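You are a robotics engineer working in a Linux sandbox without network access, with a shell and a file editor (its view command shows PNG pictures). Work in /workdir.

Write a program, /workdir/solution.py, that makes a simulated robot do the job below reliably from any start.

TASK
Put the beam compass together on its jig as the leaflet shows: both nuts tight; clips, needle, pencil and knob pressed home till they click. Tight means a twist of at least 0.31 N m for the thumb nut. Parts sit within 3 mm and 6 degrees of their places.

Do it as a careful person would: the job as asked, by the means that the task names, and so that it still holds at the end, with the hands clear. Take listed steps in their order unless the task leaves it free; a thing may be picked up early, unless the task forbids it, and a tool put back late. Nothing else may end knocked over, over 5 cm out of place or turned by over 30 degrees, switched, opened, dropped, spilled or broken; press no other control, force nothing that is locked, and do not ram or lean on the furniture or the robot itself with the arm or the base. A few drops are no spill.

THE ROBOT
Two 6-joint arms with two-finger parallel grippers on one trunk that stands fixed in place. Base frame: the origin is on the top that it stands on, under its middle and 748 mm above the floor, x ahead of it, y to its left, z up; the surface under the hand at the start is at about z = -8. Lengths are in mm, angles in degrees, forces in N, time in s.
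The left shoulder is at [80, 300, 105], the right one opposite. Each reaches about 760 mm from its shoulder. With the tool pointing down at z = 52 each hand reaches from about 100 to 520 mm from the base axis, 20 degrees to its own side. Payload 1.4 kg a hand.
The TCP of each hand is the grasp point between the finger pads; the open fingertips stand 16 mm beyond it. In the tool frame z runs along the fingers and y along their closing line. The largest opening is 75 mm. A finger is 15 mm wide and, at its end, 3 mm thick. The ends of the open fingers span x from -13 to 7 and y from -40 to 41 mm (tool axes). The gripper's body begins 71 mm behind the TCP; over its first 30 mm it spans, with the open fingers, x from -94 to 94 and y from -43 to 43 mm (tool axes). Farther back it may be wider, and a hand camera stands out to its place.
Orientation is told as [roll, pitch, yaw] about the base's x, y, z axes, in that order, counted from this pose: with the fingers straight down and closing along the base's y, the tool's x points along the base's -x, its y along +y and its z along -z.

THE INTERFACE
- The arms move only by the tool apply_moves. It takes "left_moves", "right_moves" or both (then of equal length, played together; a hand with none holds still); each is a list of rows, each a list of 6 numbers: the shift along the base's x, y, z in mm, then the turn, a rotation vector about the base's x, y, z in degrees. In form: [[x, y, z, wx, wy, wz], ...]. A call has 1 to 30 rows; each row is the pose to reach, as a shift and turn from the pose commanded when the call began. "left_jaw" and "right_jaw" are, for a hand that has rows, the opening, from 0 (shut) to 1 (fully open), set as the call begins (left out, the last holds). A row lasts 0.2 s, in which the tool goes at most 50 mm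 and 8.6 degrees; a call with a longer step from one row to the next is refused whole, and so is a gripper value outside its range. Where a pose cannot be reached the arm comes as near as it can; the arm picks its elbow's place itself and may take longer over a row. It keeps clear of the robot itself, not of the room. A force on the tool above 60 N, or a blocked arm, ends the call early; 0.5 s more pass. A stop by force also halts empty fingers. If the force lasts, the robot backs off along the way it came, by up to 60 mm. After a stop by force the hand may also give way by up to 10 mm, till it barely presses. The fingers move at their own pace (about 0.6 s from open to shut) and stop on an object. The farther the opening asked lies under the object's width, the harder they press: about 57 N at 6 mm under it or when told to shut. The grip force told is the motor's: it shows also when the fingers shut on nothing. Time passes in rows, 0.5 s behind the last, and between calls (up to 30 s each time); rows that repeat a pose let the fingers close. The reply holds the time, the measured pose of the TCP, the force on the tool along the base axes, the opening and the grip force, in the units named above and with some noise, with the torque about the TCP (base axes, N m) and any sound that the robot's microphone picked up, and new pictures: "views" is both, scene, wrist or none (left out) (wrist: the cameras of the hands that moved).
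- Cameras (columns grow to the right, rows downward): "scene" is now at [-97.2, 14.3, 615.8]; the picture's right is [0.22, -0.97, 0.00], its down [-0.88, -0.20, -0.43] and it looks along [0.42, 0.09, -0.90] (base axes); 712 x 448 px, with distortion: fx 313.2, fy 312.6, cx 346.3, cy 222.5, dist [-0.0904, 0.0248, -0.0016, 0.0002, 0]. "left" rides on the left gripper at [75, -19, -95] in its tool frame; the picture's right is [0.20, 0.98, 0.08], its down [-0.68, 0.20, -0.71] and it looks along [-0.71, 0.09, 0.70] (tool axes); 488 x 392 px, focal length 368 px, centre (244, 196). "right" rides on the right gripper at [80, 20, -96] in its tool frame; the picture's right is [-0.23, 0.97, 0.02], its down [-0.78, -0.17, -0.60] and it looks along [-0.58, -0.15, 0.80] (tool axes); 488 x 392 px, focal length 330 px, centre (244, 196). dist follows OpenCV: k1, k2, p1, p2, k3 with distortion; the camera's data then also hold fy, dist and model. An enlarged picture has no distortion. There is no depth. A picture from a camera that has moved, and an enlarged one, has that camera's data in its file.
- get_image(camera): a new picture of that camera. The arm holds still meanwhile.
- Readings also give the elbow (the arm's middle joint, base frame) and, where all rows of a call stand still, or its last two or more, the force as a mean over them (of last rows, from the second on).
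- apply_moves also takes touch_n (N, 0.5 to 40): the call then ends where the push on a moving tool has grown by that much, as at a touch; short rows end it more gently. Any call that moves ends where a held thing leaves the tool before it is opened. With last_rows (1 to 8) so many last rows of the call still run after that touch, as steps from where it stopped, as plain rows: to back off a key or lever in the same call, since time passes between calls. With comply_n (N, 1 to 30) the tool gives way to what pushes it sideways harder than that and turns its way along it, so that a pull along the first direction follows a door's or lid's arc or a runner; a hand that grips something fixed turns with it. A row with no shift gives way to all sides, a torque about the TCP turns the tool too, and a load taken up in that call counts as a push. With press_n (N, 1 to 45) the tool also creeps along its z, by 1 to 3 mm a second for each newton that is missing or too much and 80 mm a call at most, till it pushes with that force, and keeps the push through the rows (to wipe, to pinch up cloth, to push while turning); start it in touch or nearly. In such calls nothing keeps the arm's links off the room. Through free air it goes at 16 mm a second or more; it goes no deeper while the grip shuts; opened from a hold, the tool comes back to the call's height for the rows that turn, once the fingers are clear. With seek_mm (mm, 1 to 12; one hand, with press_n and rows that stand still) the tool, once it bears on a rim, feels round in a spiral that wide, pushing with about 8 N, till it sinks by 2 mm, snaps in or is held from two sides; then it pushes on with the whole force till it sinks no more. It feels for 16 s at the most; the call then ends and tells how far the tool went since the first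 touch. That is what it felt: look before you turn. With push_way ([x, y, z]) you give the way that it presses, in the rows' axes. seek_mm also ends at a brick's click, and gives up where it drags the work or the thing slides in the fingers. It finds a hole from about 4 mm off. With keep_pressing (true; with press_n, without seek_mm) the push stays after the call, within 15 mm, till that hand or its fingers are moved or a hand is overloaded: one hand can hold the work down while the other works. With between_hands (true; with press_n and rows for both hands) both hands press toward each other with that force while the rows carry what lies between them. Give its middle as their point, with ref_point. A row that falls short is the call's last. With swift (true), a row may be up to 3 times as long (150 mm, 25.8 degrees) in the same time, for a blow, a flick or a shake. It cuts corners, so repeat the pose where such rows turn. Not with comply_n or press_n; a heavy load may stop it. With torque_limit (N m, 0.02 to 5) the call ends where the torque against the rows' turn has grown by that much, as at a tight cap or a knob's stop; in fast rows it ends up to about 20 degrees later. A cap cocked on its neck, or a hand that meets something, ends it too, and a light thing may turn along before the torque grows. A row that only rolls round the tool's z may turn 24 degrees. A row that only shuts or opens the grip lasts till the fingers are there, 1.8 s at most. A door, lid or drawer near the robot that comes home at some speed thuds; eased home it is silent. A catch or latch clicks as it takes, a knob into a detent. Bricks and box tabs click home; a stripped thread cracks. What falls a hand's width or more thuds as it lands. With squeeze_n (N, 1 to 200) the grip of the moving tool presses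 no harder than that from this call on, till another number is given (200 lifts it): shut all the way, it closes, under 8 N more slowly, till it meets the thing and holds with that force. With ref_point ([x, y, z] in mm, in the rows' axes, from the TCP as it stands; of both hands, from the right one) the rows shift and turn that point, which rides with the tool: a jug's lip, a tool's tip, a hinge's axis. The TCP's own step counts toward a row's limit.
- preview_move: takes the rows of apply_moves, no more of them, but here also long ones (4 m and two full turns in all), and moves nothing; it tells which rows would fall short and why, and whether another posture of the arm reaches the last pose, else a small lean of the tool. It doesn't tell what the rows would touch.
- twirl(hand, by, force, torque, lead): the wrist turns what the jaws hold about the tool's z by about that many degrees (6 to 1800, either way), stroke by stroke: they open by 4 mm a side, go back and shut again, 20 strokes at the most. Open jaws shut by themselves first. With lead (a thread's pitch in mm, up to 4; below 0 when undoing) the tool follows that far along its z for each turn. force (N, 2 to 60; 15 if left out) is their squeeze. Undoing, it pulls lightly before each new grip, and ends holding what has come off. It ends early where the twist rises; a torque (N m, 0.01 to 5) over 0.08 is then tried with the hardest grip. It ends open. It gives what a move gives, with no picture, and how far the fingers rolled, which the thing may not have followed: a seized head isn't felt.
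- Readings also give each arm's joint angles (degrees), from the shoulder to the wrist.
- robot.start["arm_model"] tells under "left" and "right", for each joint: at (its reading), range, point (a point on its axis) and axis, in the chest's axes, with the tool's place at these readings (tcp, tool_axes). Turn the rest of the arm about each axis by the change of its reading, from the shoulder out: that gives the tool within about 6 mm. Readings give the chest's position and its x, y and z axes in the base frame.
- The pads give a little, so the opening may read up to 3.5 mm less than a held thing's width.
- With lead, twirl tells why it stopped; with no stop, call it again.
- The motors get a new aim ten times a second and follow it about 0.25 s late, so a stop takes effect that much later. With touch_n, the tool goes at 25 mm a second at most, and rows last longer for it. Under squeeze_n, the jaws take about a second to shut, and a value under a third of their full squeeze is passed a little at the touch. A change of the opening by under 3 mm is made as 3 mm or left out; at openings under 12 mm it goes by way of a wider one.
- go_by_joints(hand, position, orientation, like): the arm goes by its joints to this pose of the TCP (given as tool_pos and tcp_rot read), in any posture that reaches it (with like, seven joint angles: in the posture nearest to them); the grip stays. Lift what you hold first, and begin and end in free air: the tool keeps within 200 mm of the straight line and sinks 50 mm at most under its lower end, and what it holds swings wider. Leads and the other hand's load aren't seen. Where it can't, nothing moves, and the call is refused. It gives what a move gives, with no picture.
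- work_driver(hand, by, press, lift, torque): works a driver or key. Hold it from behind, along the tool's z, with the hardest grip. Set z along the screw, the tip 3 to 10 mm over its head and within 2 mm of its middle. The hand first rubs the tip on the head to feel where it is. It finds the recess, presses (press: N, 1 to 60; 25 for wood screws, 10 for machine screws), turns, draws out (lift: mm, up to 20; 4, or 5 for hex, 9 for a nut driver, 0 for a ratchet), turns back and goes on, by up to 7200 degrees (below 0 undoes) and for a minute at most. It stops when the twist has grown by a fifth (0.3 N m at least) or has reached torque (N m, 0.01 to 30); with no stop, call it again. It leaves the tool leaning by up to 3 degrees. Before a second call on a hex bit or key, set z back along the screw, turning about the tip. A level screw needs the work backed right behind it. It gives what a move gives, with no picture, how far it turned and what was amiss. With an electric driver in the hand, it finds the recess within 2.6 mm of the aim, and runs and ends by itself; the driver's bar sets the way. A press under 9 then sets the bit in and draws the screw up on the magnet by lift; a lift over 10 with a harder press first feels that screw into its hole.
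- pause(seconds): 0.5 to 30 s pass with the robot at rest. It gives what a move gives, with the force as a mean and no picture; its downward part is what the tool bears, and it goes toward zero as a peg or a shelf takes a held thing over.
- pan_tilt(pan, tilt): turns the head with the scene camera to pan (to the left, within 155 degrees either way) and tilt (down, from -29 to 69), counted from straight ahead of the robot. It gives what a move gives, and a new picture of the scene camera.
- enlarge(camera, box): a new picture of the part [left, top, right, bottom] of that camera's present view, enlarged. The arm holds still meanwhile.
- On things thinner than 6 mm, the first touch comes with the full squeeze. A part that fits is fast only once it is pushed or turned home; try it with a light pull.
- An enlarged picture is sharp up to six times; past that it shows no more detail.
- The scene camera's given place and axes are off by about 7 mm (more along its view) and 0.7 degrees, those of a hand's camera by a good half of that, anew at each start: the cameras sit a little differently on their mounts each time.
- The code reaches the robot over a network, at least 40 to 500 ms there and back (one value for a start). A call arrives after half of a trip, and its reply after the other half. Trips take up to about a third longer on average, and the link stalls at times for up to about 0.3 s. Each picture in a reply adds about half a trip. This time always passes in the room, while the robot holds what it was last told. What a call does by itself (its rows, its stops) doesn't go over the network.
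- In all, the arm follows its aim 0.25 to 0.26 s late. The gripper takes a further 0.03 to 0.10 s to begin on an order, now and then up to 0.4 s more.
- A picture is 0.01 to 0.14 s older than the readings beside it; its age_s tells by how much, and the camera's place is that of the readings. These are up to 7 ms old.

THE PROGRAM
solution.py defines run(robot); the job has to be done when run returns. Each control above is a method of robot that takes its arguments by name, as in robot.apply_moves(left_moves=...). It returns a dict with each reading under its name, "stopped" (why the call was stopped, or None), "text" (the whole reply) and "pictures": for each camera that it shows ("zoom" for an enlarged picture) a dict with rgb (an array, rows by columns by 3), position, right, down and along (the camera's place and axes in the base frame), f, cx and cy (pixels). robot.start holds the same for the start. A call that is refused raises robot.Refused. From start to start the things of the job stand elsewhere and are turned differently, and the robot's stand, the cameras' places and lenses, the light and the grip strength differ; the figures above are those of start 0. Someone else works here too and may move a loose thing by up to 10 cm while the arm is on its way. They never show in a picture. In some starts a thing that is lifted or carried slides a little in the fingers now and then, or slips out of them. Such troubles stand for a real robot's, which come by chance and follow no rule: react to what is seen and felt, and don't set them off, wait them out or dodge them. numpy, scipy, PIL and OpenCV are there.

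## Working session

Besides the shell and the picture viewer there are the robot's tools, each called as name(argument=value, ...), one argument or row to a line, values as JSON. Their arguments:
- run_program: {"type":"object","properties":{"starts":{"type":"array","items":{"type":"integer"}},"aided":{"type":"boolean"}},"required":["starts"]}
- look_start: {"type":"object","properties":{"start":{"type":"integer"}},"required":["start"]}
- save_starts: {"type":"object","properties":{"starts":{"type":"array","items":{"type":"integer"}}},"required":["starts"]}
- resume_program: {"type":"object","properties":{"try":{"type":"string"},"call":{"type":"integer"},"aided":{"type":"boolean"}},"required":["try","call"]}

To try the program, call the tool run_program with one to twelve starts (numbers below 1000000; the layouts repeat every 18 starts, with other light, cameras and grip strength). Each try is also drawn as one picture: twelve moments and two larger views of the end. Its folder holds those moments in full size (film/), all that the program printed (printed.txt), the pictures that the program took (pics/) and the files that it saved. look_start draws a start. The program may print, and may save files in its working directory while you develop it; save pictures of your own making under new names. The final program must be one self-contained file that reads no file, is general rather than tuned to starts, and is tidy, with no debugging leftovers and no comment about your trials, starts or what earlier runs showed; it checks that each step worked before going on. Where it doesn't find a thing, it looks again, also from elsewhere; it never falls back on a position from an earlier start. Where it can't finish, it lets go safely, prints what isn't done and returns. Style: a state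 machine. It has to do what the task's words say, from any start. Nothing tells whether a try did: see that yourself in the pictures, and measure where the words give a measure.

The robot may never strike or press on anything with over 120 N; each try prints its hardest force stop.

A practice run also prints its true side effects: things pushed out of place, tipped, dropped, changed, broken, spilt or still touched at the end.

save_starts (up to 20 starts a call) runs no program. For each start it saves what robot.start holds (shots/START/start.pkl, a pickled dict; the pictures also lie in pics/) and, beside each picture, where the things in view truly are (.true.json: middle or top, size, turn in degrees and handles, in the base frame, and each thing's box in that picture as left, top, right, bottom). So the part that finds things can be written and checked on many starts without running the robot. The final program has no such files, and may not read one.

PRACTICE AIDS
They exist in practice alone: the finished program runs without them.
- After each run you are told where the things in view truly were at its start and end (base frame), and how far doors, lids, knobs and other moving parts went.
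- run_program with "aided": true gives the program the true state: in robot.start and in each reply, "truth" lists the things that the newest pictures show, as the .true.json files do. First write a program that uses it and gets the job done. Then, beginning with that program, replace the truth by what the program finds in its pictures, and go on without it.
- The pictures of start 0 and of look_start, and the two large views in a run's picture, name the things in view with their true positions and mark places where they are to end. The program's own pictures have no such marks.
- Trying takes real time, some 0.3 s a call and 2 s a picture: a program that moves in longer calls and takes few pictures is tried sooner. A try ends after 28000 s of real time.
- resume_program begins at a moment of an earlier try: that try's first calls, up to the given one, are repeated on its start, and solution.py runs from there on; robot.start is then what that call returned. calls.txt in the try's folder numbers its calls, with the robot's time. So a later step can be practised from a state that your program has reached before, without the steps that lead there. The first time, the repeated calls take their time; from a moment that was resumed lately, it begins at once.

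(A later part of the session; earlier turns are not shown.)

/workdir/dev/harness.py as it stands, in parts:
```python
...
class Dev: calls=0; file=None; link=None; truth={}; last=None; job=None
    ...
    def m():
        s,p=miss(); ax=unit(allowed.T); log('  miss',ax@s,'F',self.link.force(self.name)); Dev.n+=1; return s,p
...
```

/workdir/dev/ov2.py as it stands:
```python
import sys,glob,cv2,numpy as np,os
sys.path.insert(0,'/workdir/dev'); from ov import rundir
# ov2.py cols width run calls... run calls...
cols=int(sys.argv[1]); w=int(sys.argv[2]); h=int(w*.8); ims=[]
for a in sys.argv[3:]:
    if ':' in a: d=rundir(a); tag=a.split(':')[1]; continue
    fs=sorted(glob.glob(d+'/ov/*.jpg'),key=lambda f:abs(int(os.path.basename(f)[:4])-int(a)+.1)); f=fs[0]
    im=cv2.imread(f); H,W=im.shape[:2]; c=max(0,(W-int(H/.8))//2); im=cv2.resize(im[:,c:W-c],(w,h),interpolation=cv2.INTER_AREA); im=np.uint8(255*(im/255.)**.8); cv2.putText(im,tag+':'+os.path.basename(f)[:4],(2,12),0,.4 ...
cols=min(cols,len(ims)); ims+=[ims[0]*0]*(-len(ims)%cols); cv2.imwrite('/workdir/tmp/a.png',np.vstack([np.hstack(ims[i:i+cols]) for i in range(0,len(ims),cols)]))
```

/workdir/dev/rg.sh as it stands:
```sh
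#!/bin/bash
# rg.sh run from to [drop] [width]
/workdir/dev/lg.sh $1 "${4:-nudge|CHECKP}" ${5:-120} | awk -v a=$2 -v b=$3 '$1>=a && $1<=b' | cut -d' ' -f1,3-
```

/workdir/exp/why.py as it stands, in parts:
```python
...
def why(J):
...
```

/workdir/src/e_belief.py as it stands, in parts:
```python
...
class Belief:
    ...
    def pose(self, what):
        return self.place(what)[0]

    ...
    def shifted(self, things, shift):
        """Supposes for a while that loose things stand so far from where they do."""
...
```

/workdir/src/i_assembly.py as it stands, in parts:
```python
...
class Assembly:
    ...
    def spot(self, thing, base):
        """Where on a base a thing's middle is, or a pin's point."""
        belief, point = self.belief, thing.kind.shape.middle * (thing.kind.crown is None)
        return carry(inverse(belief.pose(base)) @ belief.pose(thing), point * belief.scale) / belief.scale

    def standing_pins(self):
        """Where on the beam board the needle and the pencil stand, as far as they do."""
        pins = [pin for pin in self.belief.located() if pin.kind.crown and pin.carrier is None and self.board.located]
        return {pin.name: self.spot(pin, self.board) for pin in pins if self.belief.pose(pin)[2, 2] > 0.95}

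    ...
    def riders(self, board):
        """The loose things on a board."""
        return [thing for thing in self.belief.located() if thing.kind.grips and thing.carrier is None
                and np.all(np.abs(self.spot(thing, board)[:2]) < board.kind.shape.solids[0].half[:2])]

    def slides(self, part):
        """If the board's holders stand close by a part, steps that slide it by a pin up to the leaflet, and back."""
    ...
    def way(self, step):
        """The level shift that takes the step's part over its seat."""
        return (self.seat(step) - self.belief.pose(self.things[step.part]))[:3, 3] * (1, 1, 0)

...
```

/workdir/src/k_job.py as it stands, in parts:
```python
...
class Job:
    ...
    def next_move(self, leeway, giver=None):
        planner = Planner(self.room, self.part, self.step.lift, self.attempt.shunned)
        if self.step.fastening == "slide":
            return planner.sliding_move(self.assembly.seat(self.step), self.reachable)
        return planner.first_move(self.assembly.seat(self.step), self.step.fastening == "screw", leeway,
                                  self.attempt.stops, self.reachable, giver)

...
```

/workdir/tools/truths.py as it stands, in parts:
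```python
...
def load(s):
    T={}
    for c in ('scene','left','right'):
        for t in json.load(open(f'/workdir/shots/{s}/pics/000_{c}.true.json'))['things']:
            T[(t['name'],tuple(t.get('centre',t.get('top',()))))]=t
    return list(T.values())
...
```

```bash
cd /workdir; uptime; free -m; df -h . /tmp | cat; ls -d runs/05[5-9]*; for d in runs/056*; do echo $d $(ls $d | tr '\n' ' ') $(tail -1 $d/log.txt 2>/dev/null | cut -c1-80); done; ps aux --sort=-rss | head -5 | cut -c1-200
```

```text
 05:20:11 up  9:00,  0 users,  load average: 0.02, 0.02, 0.00
               total        used        free      shared  buff/cache   available
Mem:            3983         333        3694          13         159        3650
Swap:              0           0           0
Filesystem      Size  Used Avail Use% Mounted on
/dev/vda        252G   17G   65G  21% /
/dev/vda        252G   17G   65G  21% /
runs/055_start227
runs/056_start220
runs/056_start222
runs/056_start223
runs/056_start228
runs/056_start229
runs/056_start231
runs/056_start232
runs/056_start233
runs/056_start239
runs/056_start244
runs/056_start245
runs/056_start248
runs/056_start220 ck lags.txt log.txt ov pics printed.txt solution.py 951 1642s push r [ 7. 10. -24.] F [-6. -8. 22.] [ 0.2 -0.2 0.2] d [-0. -0.
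runs/056_start222 ck lags.txt log.txt ov pics printed.txt solution.py 1232 1782s see left nut 2 True [0.84 e0.86 b0.90 c0.93 sh1.00 su0] d 0.3mm 0.
runs/056_start223 ck lags.txt log.txt ov pics printed.txt solution.py 994 1618s PLAN clip 2 right set_down cost 28.6 open 39 lean 8/7 cpu 19.1
runs/056_start228 ck lags.txt log.txt ov pics printed.txt solution.py 1109 1535s see left needle True [0.72 e0.74 b0.75 c0.94 sh0.73 su2] d 1.5mm 0
runs/056_start229 ck lags.txt log.txt ov pics printed.txt solution.py 1025 1554s exam scene clip 2 -0.07 [ 7. 431. -5.] up [-1. 0. -0.]
runs/056_start231 ck lags.txt log.txt ov pics printed.txt solution.py 999 1659s CHECKPOINT brace pencil cpu 181
runs/056_start232 ck lags.txt log.txt ov pics printed.txt solution.py 983 1508s see right clip 2 None d 0.0mm 0.0deg
runs/056_start233 ck lags.txt log.txt ov pics printed.txt solution.py 929 1616s see scene clip 2 True [0.83 e0.87 b0.87 c0.95 sh1.00 su9] d 1.8mm 0
runs/056_start239 ck lags.txt log.txt ov pics printed.txt solution.py 991 1674s preview right hand would fall short: row 7, 8 (row 7: the arm would
runs/056_start244 ck lags.txt log.txt ov pics printed.txt solution.py 1181 1580s see left clip 2 True [0.74 e0.75 b0.76 c0.95 sh0.76 su0] d 0.2mm 0
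runs/056_start245 ck lags.txt log.txt ov pics printed.txt solution.py 1076 1731s see right knob True [0.85 e0.85 b0.85 c1.00 sh1.00 su0] d 0.3mm 0.
runs/056_start248 ck lags.txt log.txt ov pics printed.txt solution.py 922 1652s see scene clip 2 False [0.02 e0.03 b0.09 c0.00 sh1.00 su1] [0.02 e0
USER       PID %CPU %MEM    VSZ   RSS TTY      STAT START   TIME COMMAND
root         1  0.5  0.3  64988 13136 ?        S<Ll Jan05   2:44 /process_api --firecracker-init --addr 0.0.0.0:2024 --max-ws-buffer-size 32768 --block-local-connections --log-vsock-port 5002 --contro
agent     7277  0.0  0.1   5984  4980 ?        Ss   Jan05   0:00 bash /dev/fd/3
agent    11985  0.0  0.1   7112  4240 ?        R    05:20   0:00 ps aux --sort=-rss
```

```bash
cd /workdir && for d in runs/056_start{220,222,245}; do echo $d; for f in $(ls $d/ck | sort -n | awk 'NR%6==1'); do echo -n "${f%.pkl}@$(stat -c %y $d/ck/$f | cut -c12-16) "; done; echo; done; for d in runs/056*; do echo -n "$(stat -c %y $d/log.txt | cut -c12-19) "; done; echo; for d in runs/056*; do echo "== ${d#runs/056_start} $(grep CHECKPOINT $d/log.txt | tail -1 | cut -d' ' -f1,4-)"; cut -c1-110 $d/printed.txt; done; dmesg 2>/dev/null | tail -5
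```

```text
runs/056_start220
4@22:37 120@22:41 194@22:42 251@22:43 318@22:44 453@22:48 620@22:54 689@22:55 769@22:59 861@23:02 925@23:03 
runs/056_start222
4@22:37 147@22:41 229@22:43 302@22:44 398@22:46 633@22:50 854@22:54 937@22:55 1001@22:57 
runs/056_start245
4@22:36 121@22:39 198@22:40 260@22:41 330@22:42 470@22:46 616@22:52 685@22:53 765@22:56 863@22:58 931@23:00 1013@23:02 
23:04:47 23:04:48 23:04:34 23:04:47 23:04:47 23:04:43 23:04:49 23:04:34 23:04:47 23:04:49 23:04:49 23:04:48 
== 220 925 press needle cpu 143
== 222 1135 screw nut 2 cpu 189
TAKE: the right arm did not get there: stopped in row 10 (right hand): the held thing left the tool; the comma
APPROACH: the beam is not where it was
APPROACH: the beam is not where it was
PLAN: no hand can bring the beam to its place
PLAN: no hand can bring the beam to its place
APPROACH: the beam is not where it was
== 223 986 choose_step clip 2 cpu 199
APPROACH: the pad 2 is not where it was
LOCATE: the pad 2 was not found
== 228 1098 take needle cpu 198
TAKE: the nut 1 is not where it should be
== 229 971 choose_step clip 2 cpu 206
APPROACH: the clip 2 is not where it was
APPROACH: the clip 2 is not where it was
LOCATE: the clip 2 was not found
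PLAN: no hand can bring the clip 2 to its place
== 231 999 brace pencil cpu 181
== 232 977 brace needle cpu 230
== 233 925 choose_step clip 2 cpu 221
SCREW: the left hand does not get into place
TAKE: the left arm did not get there: out of reach
== 239 966 choose_step clip 2 cpu 196
PLAN: no hand can bring the clip 2 to its place
PLAN: no hand can bring the clip 2 to its place
LOCATE: the clip 2 was not found
PLAN: no hand can bring the clip 2 to its place
== 244 1178 carry clip 2 cpu 201
PLAN: no hand can bring the beam to its place
VERIFY: the beam does not sit well
TAKE: the nut 1 is not where it should be
TAKE: the right hand does not get into place
== 245 1072 take knob cpu 172
== 248 920 choose_step clip 2 cpu 217
STOW: the needle is not where it should be
```

```bash
cd /workdir && ls runs/056_start239/ck | sort -n | awk '$1+0>805' | tr '\n' ' '; echo; cat > exp/w2.py <<'E'
exec(open('/workdir/exp/why.py').read().split('for a in sys.argv')[0])
J=load('056:239',831); J.reachable=lambda *a:True; A=J.assembly; why(J)
print('pins',A.standing_pins(),'part',A.spot(J.part,A.board),[ (s.part,s.fastening) for s in J.helping_steps]); S=A.slides(J.part); print(S, S and A.way(S[0]),[t.name for t in A.riders(A.board)],J.belief.pose(A.board)[:3,3],J.belief.pose(J.jig)[:3,3])
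if S:
  with J.belief.shifted([A.board,*A.riders(A.board)],A.way(S[0])): why(J); m=J.next_move(3); print(m and m.cost)
E
timeout 100 python3 exp/w2.py; dev/rg.sh 056:229 680 885 'nudge|miss|exam scene' 130 | head -70; sed -n 39,75p src/d_vision.py;  python3 dev/ov2.py 4 400 056:239 814 823 056:229 737 741 748 753 758 766
```

```text
810.pkl 814.pkl 831.pkl 833.pkl 835.pkl 854.pkl 856.pkl 858.pkl 926.pkl 928.pkl 931.pkl 962.pkl 964.pkl 966.pkl 
clip 2 None 0.2 [ 163. -264.    1.] up [-1.    0.   -0.01]
   left at 13/53d/-18jig 17/45d/-16needle 21/53d/-18needle
   left goal 0/7d/-1beam 0/0d/-1beam 0/0d/-1nut 1 0/7d/3nut 1 0/15d/-2beam
   right at 1/23d/-18needle 2/30d/-11needle 2/38d/-11beam boa 3/15d/-13needle 3/45d/-13jig
   right goal 1/23d/7nut 1 1/15d/10nut 1 2/30d/3nut 1 2/22d/-2beam 2/15d/-2beam
pins {'pencil': array([   5.07, -110.09,   11.58]), 'needle': array([ -46.38, -110.87,   16.62])} part [  -4.59 -154.28    6.74] [('pencil', 'stow'), ('needle', 'stow')]
[] [] ['pencil', 'needle', 'knob'] [ 311.35 -256.82   -5.76] [276.85   7.37  -6.35]
683 see scene jig True [0.88 e0.89 b0.89 c0.99 sh0.23 su1] d 0.1mm 0.0deg
683 see scene needle head True [0.72 e0.77 b0.85 c0.82 sh0.50 su0] d 0.1mm 0.3deg
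683 see scene nut 1 True [0.88 e0.89 b0.89 c1.00 sh0.93 su1] d 0.4mm 2.1deg
683 tipped [0.2 -0.2 0.1 -1.3 -0.6 0]
684 see scene jig True [0.80 e0.81 b0.81 c0.98 sh0.22 su1] d 0.0mm 0.0deg
684 see scene pencil head True [0.73 e0.78 b0.83 c0.85 sh0.49 su0] d 0.2mm 0.2deg
684 see scene nut 2 True [0.85 e0.86 b0.88 c0.96 sh0.93 su0] d 0.6mm 1.6deg
684 tipped [0.1 -0.4 0.2 -1.4 0.4 0]
684 CHECKPOINT choose_step clip 2 cpu 91
685 see scene jig True [0.92 e0.93 b0.93 c0.98 sh0.66 su1] d 0.0mm 0.0deg
686 see scene clip 2 True [0.72 e0.75 b0.78 c0.90 sh0.87 su1] d 0.9mm 0.2deg
691 see right beam board True [0.99 e0.99 b0.99 c1.00 sh0.19 su1] d 1.4mm 0.2deg
691 see right pencil None d 0.0mm 0.0deg
691 see right needle None d 0.0mm 0.0deg
692 exam right clip 2 -0.07 [289 -202 12] up [-0.1 1 0]
694 exam right clip 2 0.05 [266 -119 20] up [0.1 -0.4 -0.9]
697 exam left clip 2 0.25 [237 -189 3] up [-1 0 0]
697 TROUBLE approach the clip 2 is not where it was
697 CHECKPOINT recover clip 2 cpu 104
703 CHECKPOINT choose_step clip 2 cpu 104
704 see scene jig True [0.89 e0.89 b0.89 c0.99 sh0.23 su0] d 0.0mm 0.0deg
704 see scene needle head True [0.72 e0.77 b0.84 c0.83 sh0.50 su0] d 0.0mm 0.1deg
704 see scene nut 1 True [0.88 e0.88 b0.88 c0.99 sh0.93 su1] d 0.5mm 2.2deg
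704 tipped [0.2 -0.3 0.1 -1.2 -0.6 0]
705 see scene jig True [0.80 e0.81 b0.81 c0.98 sh0.22 su1] d 0.0mm 0.0deg
705 see scene pencil head True [0.73 e0.78 b0.84 c0.84 sh0.49 su0] d 0.0mm 0.0deg
705 see scene nut 2 True [0.84 e0.86 b0.87 c0.96 sh0.94 su0] d 0.8mm 1.5deg
705 tipped [0.1 -0.6 0.4 -1.5 0.2 0]
705 CHECKPOINT choose_step clip 2 cpu 104
706 see scene beam board True [0.92 e0.94 b0.94 c0.98 sh0.93 su4] d 3.0mm 0.5deg
707 see scene head board True [0.94 e0.96 b0.96 c0.99 sh1.00 su3] d 6.4mm 0.3deg
708 see scene jig True [0.92 e0.93 b0.93 c0.98 sh0.66 su1] d 0.0mm 0.0deg
717 see scene clip 2 True [0.75 e0.78 b0.80 c0.92 sh0.90 su0] d 0.4mm 0.0deg
722 see right beam board True [0.80 e0.82 b0.82 c0.99 sh0.51 su5] d 3.9mm 0.4deg
722 see right pencil True [0.83 e0.87 b0.88 c0.92 sh0.65 su3] d 5.1mm 1.1deg
722 see right needle True [0.96 e0.96 b0.96 c0.99 sh0.43 su0] d 0.8mm 0.8deg
723 exam right clip 2 0.9 [223 -183 9] up [-1 -0.1 -0.1]
723 see right clip 2 True [0.91 e0.91 b0.91 c1.00 sh1.00 su0] d 0.0mm 0.1deg
723 exam settle clip 2 [0.6 0.1 -1.8]
723 PLAN clip 2 right set_down cost 16.3 open 36 lean 39/37 cpu 7.2
725 PLAN clip 2 right set_down cost 17.9 open 36 lean 39/37 cpu 4.9
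725 CHECKPOINT take clip 2 cpu 121
728 see right beam board True [0.84 e0.85 b0.85 c0.99 sh0.52 su3] d 0.7mm 0.3deg
728 see right pencil True [0.85 e0.88 b0.88 c0.92 sh0.45 su0] d 0.6mm 0.1deg
728 see right needle True [0.91 e0.97 b0.99 c0.85 sh0.11 su0] d 0.5mm 0.2deg
729 see right clip 2 True [0.72 e0.76 b0.76 c0.96 sh1.00 su7] d 0.7mm 0.6deg
731 see right clip 2 True [0.75 e0.78 b0.80 c0.95 sh1.00 su6] d 0.9mm 0.6deg
731 aim 1 0.5
733 see right clip 2 True [0.73 e0.76 b0.77 c0.94 sh1.00 su5] d 0.5mm 0.5deg
733 aim 1 0.7
738 see right clip 2 True [0.88 e0.93 b0.94 c0.92 sh0.72 su6] d 0.5mm 1.1deg
739 PLAN clip 2 right set_down cost 13.0 open 0 lean 39/37 cpu 2.7
739 CHECKPOINT carry clip 2 cpu 124
742 see right clip 2 True [0.93 e0.95 b0.95 c0.97 sh0.74 su2] d 0.6mm 0.5deg
742 CHECKPOINT set_down clip 2 cpu 124
743 see right jig True [0.84 e0.87 b0.87 c0.99 sh0.38 su9] d 2.9mm 0.2deg
745 see right jig True [0.81 e0.84 b0.84 c0.98 sh0.39 su8] d 2.0mm 0.4deg
745 aim 1 0.9
746 dip 7.7 6.4 [-0.1 -0.6 1.7]
749 see right clip 2 True [0.30 e0.43 b0.44 c0.78 sh0.95 su30] [0.75 e0.88 b0.88 c1.00 sh0.90 su32] d 17.9mm 14.0deg
749 CHECKPOINT choose_step clip 2 cpu 124
750 see scene beam board True [0.90 e0.92 b0.92 c0.97 sh0.51 su3] d 3.7mm 0.2deg
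751 see scene head board True [0.95 e0.96 b0.96 c0.99 sh1.00 su0] d 1.2mm 0.0deg
752 see scene jig True [0.89 e0.90 b0.90 c0.98 sh0.21 su2] d 0.0mm 0.0deg
753 see scene clip 2 None d 0.0mm 0.0deg
760 see left jig True [0.92 e0.92 b0.92 c1.00 sh0.15 su1] d 0.9mm 0.1deg
761 exam left clip 2 -0.15 [234 79 15] up [0.1 0 1]
763 exam left clip 2 0.16 [283 100 20] up [0 1 0.2]
766 exam right clip 2 0.28 [285 76 15] up [-0.4 -0.2 -0.9]
766 TROUBLE approach the clip 2 is not where it was

class Picture:
    """A picture without distortion, balanced to the camera's white."""

    def __init__(self, camera, data, white, mount):
        self.camera, self.rgb, self.white = camera, data["rgb"], np.float32(white)
        self.mount, self.glossy = mount, camera in HANDS
        self.focal, self.centre = data["f"], np.array([data["cx"], data["cy"]]) - 0.5
        self.size = np.array(self.rgb.shape[1::-1])

    def project(self, points):
        return points[..., :2] / np.maximum(points[..., 2:], 1) * self.focal + self.centre

    def slopes(self, points, directions, origin):
        """How far points move along directions in the picture as their shape shifts, and turns about the origin."""
        shift = np.c_[directions, -np.sum(directions * points[:, :2], axis=1) / points[:, 2]]
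        shift *= self.focal / points[:, 2:]
        return np.c_[shift, np.radians(np.cross(points - origin, shift))]

    @lru_cache(maxsize=6)
    def blurred(self, step):
        return cv2.GaussianBlur(cv2.transform(np.float32(self.rgb), np.diag(1 / self.white)), (0, 0), 0.55 * step)

    @lru_cache(maxsize=2)
    def cues(self, step, paints):
        """Reduced maps, from 0 to 100: edges of each direction, then likeness to each paint, then unlikeness."""
        small = cv2.resize(self.blurred(step), None, fx=1 / step, fy=1 / step, interpolation=cv2.INTER_LINEAR)
        image = cv2.transform(small, OPPONENT)
        across, down = cv2.Sobel(image, -1, 1, 0) / 4, cv2.Sobel(image, -1, 0, 1) / 4
        xx, xy, yy = (cv2.transform(a * b, np.ones((1, 3))) / (image[..., 0] + 30) ** 2
                      for a, b in ((across, across), (across, down), (down, down)))
        maps = []
        for angle in np.arange(DIRECTIONS) * math.pi / DIRECTIONS:
            cos, sin = math.cos(angle), math.sin(angle)
            energy = np.maximum(3 * (cos * cos * xx + 2 * cos * sin * xy + sin * sin * yy) - 2 * (xx + yy), 0)
            maps.append(energy / (energy + 0.15 ** 2))
        colours = hue_saturation_brightness(small)
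```

View /workdir/tmp/a.png

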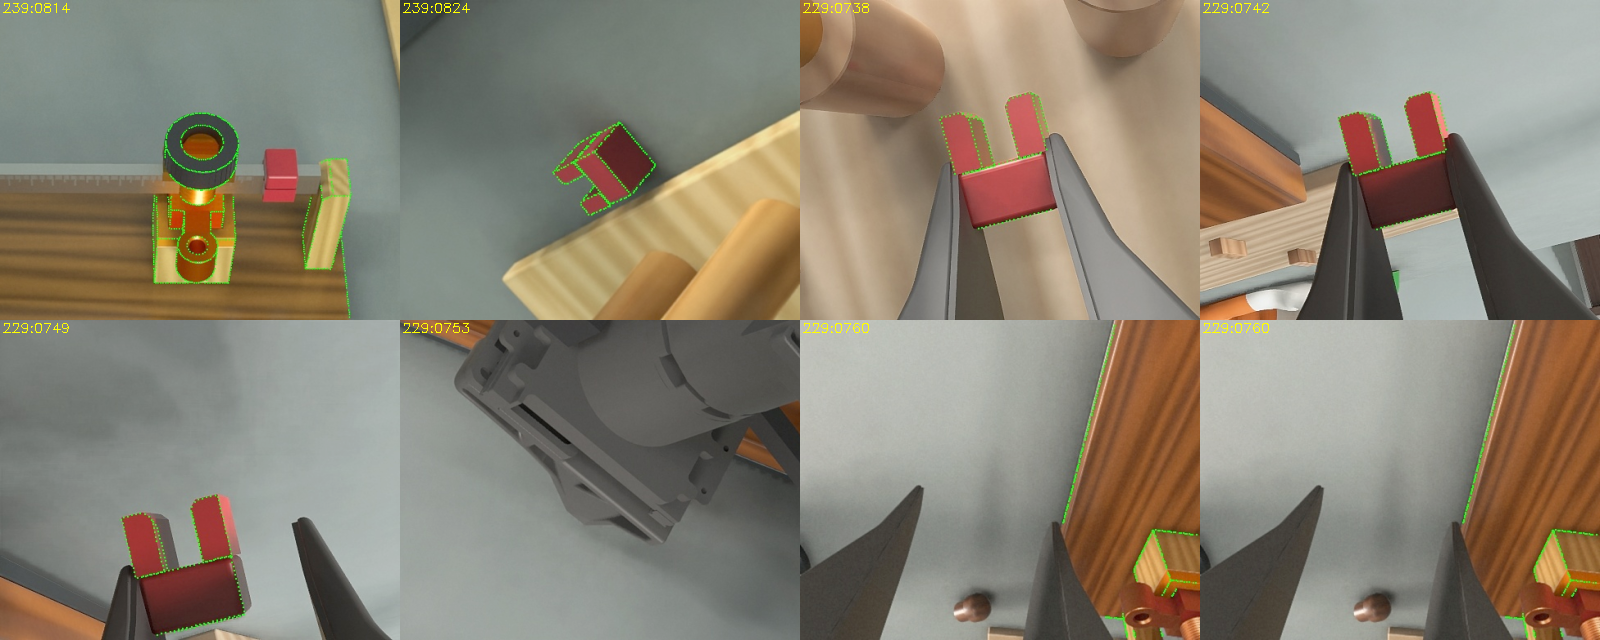

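```bash
cd /workdir && wc -l src/*.py && cat src/j_hands.py
```

```text
   144 src/a_geometry.py
   129 src/b_shapes.py
   225 src/c_parts.py
   272 src/d_vision.py
   247 src/e_belief.py
   352 src/f_eyes.py
   375 src/g_arms.py
   298 src/h_planner.py
   182 src/i_assembly.py
   373 src/j_hands.py
   452 src/k_job.py
  3049 total


# --------------------------------------------------------------------------- handling

TIGHT_TORQUE = 0.7  # N m as read, which includes the wrist's friction
SEATED_TORQUE = 0.2
FULL_SQUEEZE, LIGHT_SQUEEZE = 200, 20
MOST_DRAG_LAG = 36


def tolerance(axes, shifts, turns):
    return np.kron(np.eye(2), axes[:3, :3]) @ np.sqrt(spread(shifts, turns))


class Hand:
    """What one arm can do, guided by its camera."""

    def __init__(self, arm, eyes, assembly):
        self.arm, self.eyes, self.assembly = arm, eyes, assembly
        self.name, self.link, self.belief, self.room = arm.hand, arm.link, arm.belief, arm.room

    @property
    def parked(self):
        return np.abs(self.arm.joints - PARKED[self.name]).max() < 5

    def park(self):
        if not self.parked:
            self.arm.travel(PARKED[self.name])

    def withdraw(self, lift):
        """Ends every push, and lifts what the hand carries or else lets go and parks. False where that fails."""
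        arm = self.arm
        try:
            arm.relax()
            if arm.held() and self.holds():
                arm.slide(moved(arm.pose, Z * lift), 6)
                return True
            for thing in arm.held():
                self.belief.lose(thing)
            if not self.parked:
                arm.set_jaw(arm.opening + 11 * self.holds())
                arm.slide(arm.pose @ frame(-Z * 30), 6)
                with contextlib.suppress(Trouble):
                    self.hover(arm.pose, 80)
                self.park()
        except Trouble:
            return False
        return True

    def hover(self, tool, height, opening=None):
        """Goes to a place over a tool pose, higher than asked if there is no room."""
        places = [self.arm.raised(self.arm.joints_at(tool), height + more) for more in (0, 25, 50, 80)]
        self.arm.travel(places[np.minimum(self.arm.gaps(places, opening), 4).argmax()], opening)

    def sees(self, thing):
        middle = self.eyes.corners(thing).mean(axis=0)
        return self.room.sight(self.name, self.arm.joints, middle, self.room.obstacles(self.name, [thing]))[0] > 6

    def viewpoints(self, point, distance):
        """Joint angles, well clear of everything, at which the camera sees a point from that distance."""
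        turns = [rotation(Z * yaw) @ rotation((roll, pitch, 0)) @ FINGERS_DOWN
                 for yaw in range(-180, 180, 20) for pitch in (-20, 0, 20, 40, 55) for roll in (-25, 0, 25)]
        ahead = carry(self.eyes.mount[self.name], unit((0, -0.15, 1)) * distance)
        tools = np.array([frame(point - turn @ ahead, turn) for turn in turns])
        joints, margins = self.belief.joints_to_reach(self.name, tools)
        joints = thinned(joints[(margins > 8) & (np.abs(joints[:, 0]) < 75)], 60)
        if len(joints):
            probes = self.room.hand_probes(self.name, WIDEST_OPENING)
            joints = joints[self.room.gaps(self.name, joints, probes, self.room.obstacles(self.name), 46) > 45]
        return joints

    def view(self, point, distance):
        """Turns the camera to a point, if the arm can, and by choice along a free line of sight."""
        views = self.viewpoints(point, distance)
        if len(views):
            free = self.room.sight(self.name, views, point, self.room.obstacles(self.name))
            costs = np.linalg.norm(views - PARKED[self.name], axis=1) - 10 * free
            self.arm.travel(views[costs.argmin()], WIDEST_OPENING)
        return len(views) > 0

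    def calibrate(self):
        """Shows the jig to the camera in postures that differ as much as may be."""
        arm, jig = self.arm, self.assembly.jig
        self.belief.forget(self.name, "foot", "joints", "sag", "play", "camera")
        views = np.vstack([self.viewpoints(carry(self.belief.pose(jig), 50 * Z), distance) for distance in (280, 380)])
        seen, verdicts = [arm.joints], []
        for count in range(min(7, len(views))):
            apart = np.linalg.norm(views[:, None] - np.array(seen), axis=2).min(axis=1)
            seen.append(views[apart.argmax() if count else apart.argmin()])
            arm.travel(seen[-1], 40 if count == 0 else WIDEST_OPENING)
            if count == 0:
                self.eyes.balance(self.name)
                self.eyes.look_at_fingers(self.name)
                arm.set_jaw(WIDEST_OPENING)
            for _ in range(1 + (count < 2)):
                self.belief.doubt_errors(self.name, 0.25 * (count < 3))
                verdicts += self.eyes.look(self.name, [jig], border=40)
        if verdicts[-5:].count(False) > 1:
            raise Trouble(f"the {self.name} camera does not see the jig as it should")

    def aim(self, look, miss, allowed, tries, farthest=np.inf):
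        """Looks and corrects by turns until the miss, a step and the point that it is about, is small enough.

        It leaves off where the hand is held up. Gives the last miss as a share of what is allowed."""
        last, futile = np.zeros(3), 0
        for count in range(tries + 1):
            look()
            step, point = miss()
            share = np.abs(np.linalg.solve(allowed, step)).max()
            last, futile = step[:3], (futile + 1) * (step[:3] @ last > 0.75 * last @ last > 4)
            if share < 1 or count == tries or futile > 2 or length(last) > farthest:
                return share
            self.arm.correct(step, point, allowed)

    def aim_tips(self, look, goal, shifts, turns, worst=2.5, farthest=np.inf):
        def miss():
            tips = self.arm.pose @ frame(Z * FINGERTIP)
            return step_between(tips, goal() @ frame(Z * FINGERTIP)), tips[:3, 3]

        if self.aim(look, miss, tolerance(self.arm.pose, shifts, turns), 7, farthest) > worst:
            raise Trouble(f"the {self.name} hand does not get into place")

    def shut(self, gently=False):
        for _ in range(1 + gently):
            self.arm.set_jaw(0, squeeze_n=LIGHT_SQUEEZE if gently else FULL_SQUEEZE)

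    def holds(self):
        return self.arm.opening > 2 and self.link.reading[f"{self.name}_gripper_force"] > 8

    def square(self, thing):
        """Supposes that the jaws have turned a thing flat against themselves, as surely as their opening fits that."""
        grip = max(thing.kind.grips, key=lambda each: abs(thing.pose[1, :3] @ each.axis))
        pinch, across = frame(np.array(grip.point) * self.belief.scale), thing.pose[:3, :3] @ grip.axis
        misfit = max(abs(self.arm.opening + 0.8 - grip.width * self.belief.scale) - 0.6, 0)
        doubt = spread((1, 0.4, 1), (0.4, 1.5, 0.4)) + min(misfit, 1) * spread(1.5, 10)
        pose = moved(thing.pose @ pinch, turn=turn_onto(across, Y * across[1]) * (misfit < 3))
        self.belief.put(thing, moved(pose, -Y * pose[1, 3]) @ inverse(pinch), doubt, self.name)

    def inspect_grip(self, thing):
        """Sees how the thing sits in the fingers, where it may have slid."""
        for shift, turn, least, passing in ((1, 1.5, SEEN, (True, None)), (4, 12, GONE, (True,))):
            self.belief.stir(thing, shift, turn)
            if self.holds() and self.eyes.look(self.name, [thing], least=least)[0] in passing:
                return
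        raise Missing(thing)

    def look_around(self, thing):
        """Looks at a thing's neighbours, and gives those that are missing."""
        corners = self.eyes.corners(thing)
        around = [other for other in self.belief.located() if other is not thing and other.kind.shape.clearance(
            carry(inverse(self.belief.pose(other)), corners)).min() < 80]
        for other in around:
            if other.carrier is None and other.kind is not JIG:
                self.belief.stir(other, 1.5, 0.3)
        verdicts = around and self.eyes.look(self.name, around, corners, 90)
        return [other for other, verdict in zip(around, verdicts) if verdict is False]

    def approach(self, thing, move):
        """Hovers over a thing and looks at what lies around it."""
        self.arm.relax()
        self.hover(self.belief.pose(thing) @ move.tool @ frame(-Z * move.standoff), 45, max(move.opening, 50))
        for other in self.look_around(thing):
            if other.kind.fittings and self.eyes.misses("scene", other):
                raise Missing(other)

    def jaw_room(self, tool, move):
        """How far the fingers, shutting at a tool pose, keep from what stands on the boards."""
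        fittings = [(board.kind.fittings, self.belief.pose(board), self.belief.size(board))
                    for board in self.belief.located() if board.kind.fittings]
        probes = np.vstack(self.room.hand_probes(self.name, np.linspace(move.width, move.opening, 5)))
        return self.room.gaps(self.name, self.arm.joints_at(tool), probes[probes[:, 2] < 12], fittings, 5)[0]

    def grip(self, thing, move):
        """Shuts the jaws on a thing. As it is seen better, the hand follows it but keeps its own planned lean."""
        planned = self.belief.pose(thing) @ move.tool

        def goal(back):
            tips = self.belief.pose(thing) @ move.tool @ frame(Z * FINGERTIP)
            tips = moved(planned, (tips - planned)[:3, 3], np.clip(turn_onto(planned[:3, 1], tips[:3, 1]), -5, 5))
            return tips @ frame(-Z * (FINGERTIP + back))

        def look():
            if self.eyes.misses(self.name, thing):
                raise Missing(thing)
            if self.belief.joints_to_reach(self.name, goal(0))[1] < 0:
                raise Trouble(f"the {self.name} hand cannot take the {thing.name} that way")

        if length(step_between(self.arm.pose, goal(move.standoff)) - 45 * np.eye(6)[2]) > 20:
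            self.approach(thing, move)
            look()
        self.arm.slide(goal(move.standoff), 8, opening=move.opening)
        self.aim_tips(look, lambda: goal(move.standoff), (2, (move.opening - move.width) / 8, 2), 1.5)
        self.arm.slide(goal(0), 4)
        self.aim_tips(look, lambda: goal(0), (1.2, 1.5, 1), 1.5, worst=4 if thing.carrier else 6.5, farthest=9)
        if self.jaw_room(self.arm.pose, move) < min(self.jaw_room(goal(0), move), 0) - 3:
            raise Trouble(f"the {self.name} hand would catch more than the {thing.name}")
        self.shut(gently=thing.kind.stubby and thing.carrier is None)
        askew = np.ptp(self.eyes.corners(thing) @ self.arm.pose[:3, 1]) * (thing.kind.stubby and thing.kind.flat)
        if self.arm.opening > max(move.width + 3.5, askew):
            raise Trouble(f"the {self.name} hand has caught more than the {thing.name}")

    def lift(self, thing, height):
        self.belief.hand_over(thing, self.name)
        self.arm.slide(moved(self.arm.pose, Z * height), 6)
        if thing.kind.stubby:
            self.shut()
        if thing.kind.flat:
            self.square(thing)
        self.inspect_grip(thing)

    def let_go(self, thing, standoff, carrier):
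        self.arm.set_jaw(self.arm.opening + 11)
        self.belief.hand_over(thing, carrier)
        self.arm.slide(self.arm.pose @ frame(-Z * standoff), 6)

    def drag(self, pin, shift, standoff):
        """Leads a pin in its holder bit by bit along a shift, or until it is held up. Gives the shift made."""
        start, made, lead = self.arm.pose, np.zeros(3), 0
        while length(made) < length(shift) - 1 and lead < length(made) + MOST_DRAG_LAG:
            self.arm.slide(moved(start, 4 * Z + lead * unit(shift)), 3, free=False)
            made, lead = (self.arm.pose - start)[:3, 3] * (1, 1, 0), lead + 6
        self.arm.push(self.arm.motors, np.zeros(3))
        self.let_go(pin, standoff, None)
        return made

    def set_down(self, thing, move):
        def goal(height):
            return moved(move.target, Z * height) @ inverse(thing.pose)

        self.look_around(thing)
        self.arm.slide(goal(6), 6)
        self.aim_tips(lambda: self.look_around(thing), lambda: goal(5), (3, 3, 2.5), 2, worst=5, farthest=12)
        spot = self.belief.pose(thing)[:3, 3]
        self.arm.dip(spot, spot[2] - move.target[2, 3] + 1.5)
        self.let_go(thing, move.standoff, None)
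        self.belief.put(thing, moved(move.place, (self.belief.pose(thing) - move.target)[:3, 3]), spread(3, 5))
        self.eyes.look(self.name, [thing])

    def insert(self, step, witnesses, ways):
        """Aims the held part over its seat's mouth, a little aside in each of these ways, and dips it till it sinks."""
        arm, assembly = self.arm, self.assembly
        top, entry = (step.depth - step.taper) * self.belief.scale, np.clip(step.entry, 3, 7)
        entered = top - min(0.35 * step.entry, 4.5)

        def look():
            if assembly.watch(step, self.name, *witnesses) is False:
                self.inspect_grip(assembly.things[step.part])

        def aim_at(height, aside, ease):
            def miss():
                nose, away = assembly.nose(step), np.r_[aside[:2], height, 0, 0, aside[2]] - assembly.offset(step)
                return np.kron(np.eye(2), assembly.seat(step)[:3, :3]) @ away - 4 * arm.lowering(nose), nose

            assembly.watch(step, "scene")
            allowed = ease * tolerance(assembly.seat(step), (*step.play[:2], 1), step.play[2:])
            allowed[:, 2] = 2 * arm.lowering(assembly.nose(step))
            if self.aim(look, miss, allowed, 14) > 1 and length(miss()[0][:3]) > 3.5:
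                raise Trouble(f"the {step.part} does not get over its seat")

        assembly.watch(step, self.name, "scene")
        arm.slide(assembly.tool_for(step, top + step.taper + 6), 5)
        if step.taper:
            aim_at(top + step.taper, np.zeros(3), 2)
            arm.slide(assembly.tool_for(step, top + 6), 4)
        for way in ways:
            aim_at(top, 1.3 * np.multiply(way, (*step.play[:2], min(step.play[4], 1.5))), 1)
            for beyond in (1, 3):
                arm.dip(assembly.nose(step), assembly.height(step) - top + entry + beyond)
                assembly.unsettle()
                self.belief.stir(assembly.things[step.part], 0.3, 0.5)
                look()
                if assembly.height(step) < entered:
                    return
            arm.dip(assembly.nose(step), -4.5)
        raise Trouble(f"the {step.part} does not enter")

    def lower(self, step):
        """Lets the entered part down as far as it goes freely. Where it sticks, the hand leans on it and stirs."""
        def sink(height, stirring=0):
            goal = self.assembly.tool_for(step, height)
            self.arm.slide(goal, 4, free=False)
            if stirring > 2:
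                self.arm.circle(goal, stirring)
            self.belief.stir(self.assembly.things[step.part], 0.5, 0.5)
            self.assembly.unsettle()
            self.assembly.watch(step, self.name)

        if self.assembly.height(step) < step.rest + 1.2:
            return
        for beyond in (-1, 3, 6, 8, 10):
            sink(step.rest - beyond, 0.6 * beyond)
            slack = max(3.5, beyond * step.entry / 20 * (step.fastening != "place"))
            if self.assembly.height(step) < step.rest + (1.8 if step.base == "beam" and beyond < 8 else slack):
                return
        raise Trouble(f"the {step.part} sticks on its way down")

    def ring(self, step, height, grip):
        """Joint angles, clockwise, along the longest turn that the hand can make with this grip on the nut."""
        nut = self.assembly.seat(step) @ frame(Z * height)
        poses = np.array([nut @ frame(turn=Z * yaw) @ grip for yaw in range(360, -360, -3)])
        joints, margins = self.belief.joints_to_reach(self.name, poses)
        return max((run[1:] for run in np.split(joints, np.flatnonzero(margins < 2))), key=len)

    def wind(self, step, grip):
        """Turns the held nut as far as the wrist goes. True once it is tight."""
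        def ahead():
            ring = self.ring(step, max(self.assembly.height(step) - 1.5, -0.3), grip)
            return ring[ring[:, 5] < self.arm.joints[5] - 2]

        with contextlib.suppress(Stopped):
            while len(ahead()) > 2 and self.link.moment(self.name)[2] < SEATED_TORQUE:
                self.arm.follow(ahead()[:40], 33, free=False, squeeze_n=LIGHT_SQUEEZE, torque_limit=SEATED_TORQUE)
        for joints in ahead()[:15]:
            self.arm.play([joints] * 2, squeeze_n=FULL_SQUEEZE)
            if self.link.moment(self.name)[2] > TIGHT_TORQUE:
                self.arm.set_jaw(0)
                return True
        return False

    def screw(self, step):
        """Screws the nut down, stroke by stroke, until it is tight on its seat."""
        arm, assembly, nut = self.arm, self.assembly, self.assembly.things[step.part]
        grip = inverse(nearest_twin(NUT, self.belief.pose(nut), frame(), self.belief.scale)) @ arm.pose
        regrips = [frame(3.5 * Z, rotation(-Y * lean) @ FINGERS_DOWN) @ frame(-Z * FINGERTIP)
                   for lean in range(0, 25, 4)]
        regrip = max(regrips, key=lambda each: min(len(self.ring(step, step.depth + 4, each)), 60))
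        for _ in range(40):
            height, start = assembly.height(step), arm.joints[5]
            assembly.expect(step, height)
            tight, grip = self.wind(step, grip), regrip
            assembly.unsettle()
            assembly.expect(step, max(height - (start - arm.joints[5]) / 240, 0))
            arm.set_jaw(56)
            if assembly.watch(step, self.name) is False:
                raise Missing(nut)
            if tight and assembly.height(step) < 1.5:
                arm.slide(moved(arm.pose, Z * 22), 6)
                return
            ring = self.ring(step, assembly.height(step) + 1, grip)
            arm.follow(np.vstack([ring[ring[:, 5] > arm.joints[5]][::-1], ring[0]]), 45)
            goal = moved(self.belief.frames(self.name, ring[0])[6], -Z)
            self.aim_tips(lambda: assembly.watch(step, self.name), lambda: goal, (1.2, 2, 1.2), (2, 2, 10))
            self.shut(gently=True)
        raise Trouble(f"the {step.part} does not get tight")

    def stand_up(self, beam, move):
        """Shuts the jaws where the beam belongs, which draws a tipped compass upright, and presses it onto the jig."""
        def goal(back):
            return self.belief.pose(beam) @ move.tool @ frame(-Z * back)

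        self.hover(goal(move.standoff), 45, move.opening)
        for back in (move.standoff, 0):
            self.arm.slide(goal(back), 5)
            self.aim_tips(lambda: self.eyes.look(self.name, [self.assembly.jig]), lambda: goal(back), 1.5, 1.5, worst=4)
        self.shut()
        for force in (10, 0):
            self.arm.push(self.arm.motors, -force * Z)
        self.let_go(beam, move.standoff, self.assembly.jig)

    def press(self, step, helper):
        """Pushes the gripped part down ever harder until it clicks, while the helper keeps the beam from tipping."""
        across, up = self.belief.pose(self.assembly.jig)[:3, 1:3].T
        along, start, braced = np.cross(across, up), self.arm.pose, helper.arm.motors
        wrist = helper.arm.windup(braced)[:, 3:]
        for force in range(6, 49, 3):
            brace = 0.3 * force * across * (step.base != "beam") - (10 + 0.5 * force) * up
            easing = -(along @ wrist) @ (brace @ wrist) / length(along @ wrist) ** 2
            helper.arm.push(braced, brace + along * np.clip(easing, -10, 10))
            self.arm.push(self.arm.joints_at(moved(start, Z * (self.arm.pose - start)[2, 3])), -force * up)
            if self.link.clicked:
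                break
        for arm in (self.arm, helper.arm):
            arm.push(arm.motors, np.zeros(3))
```

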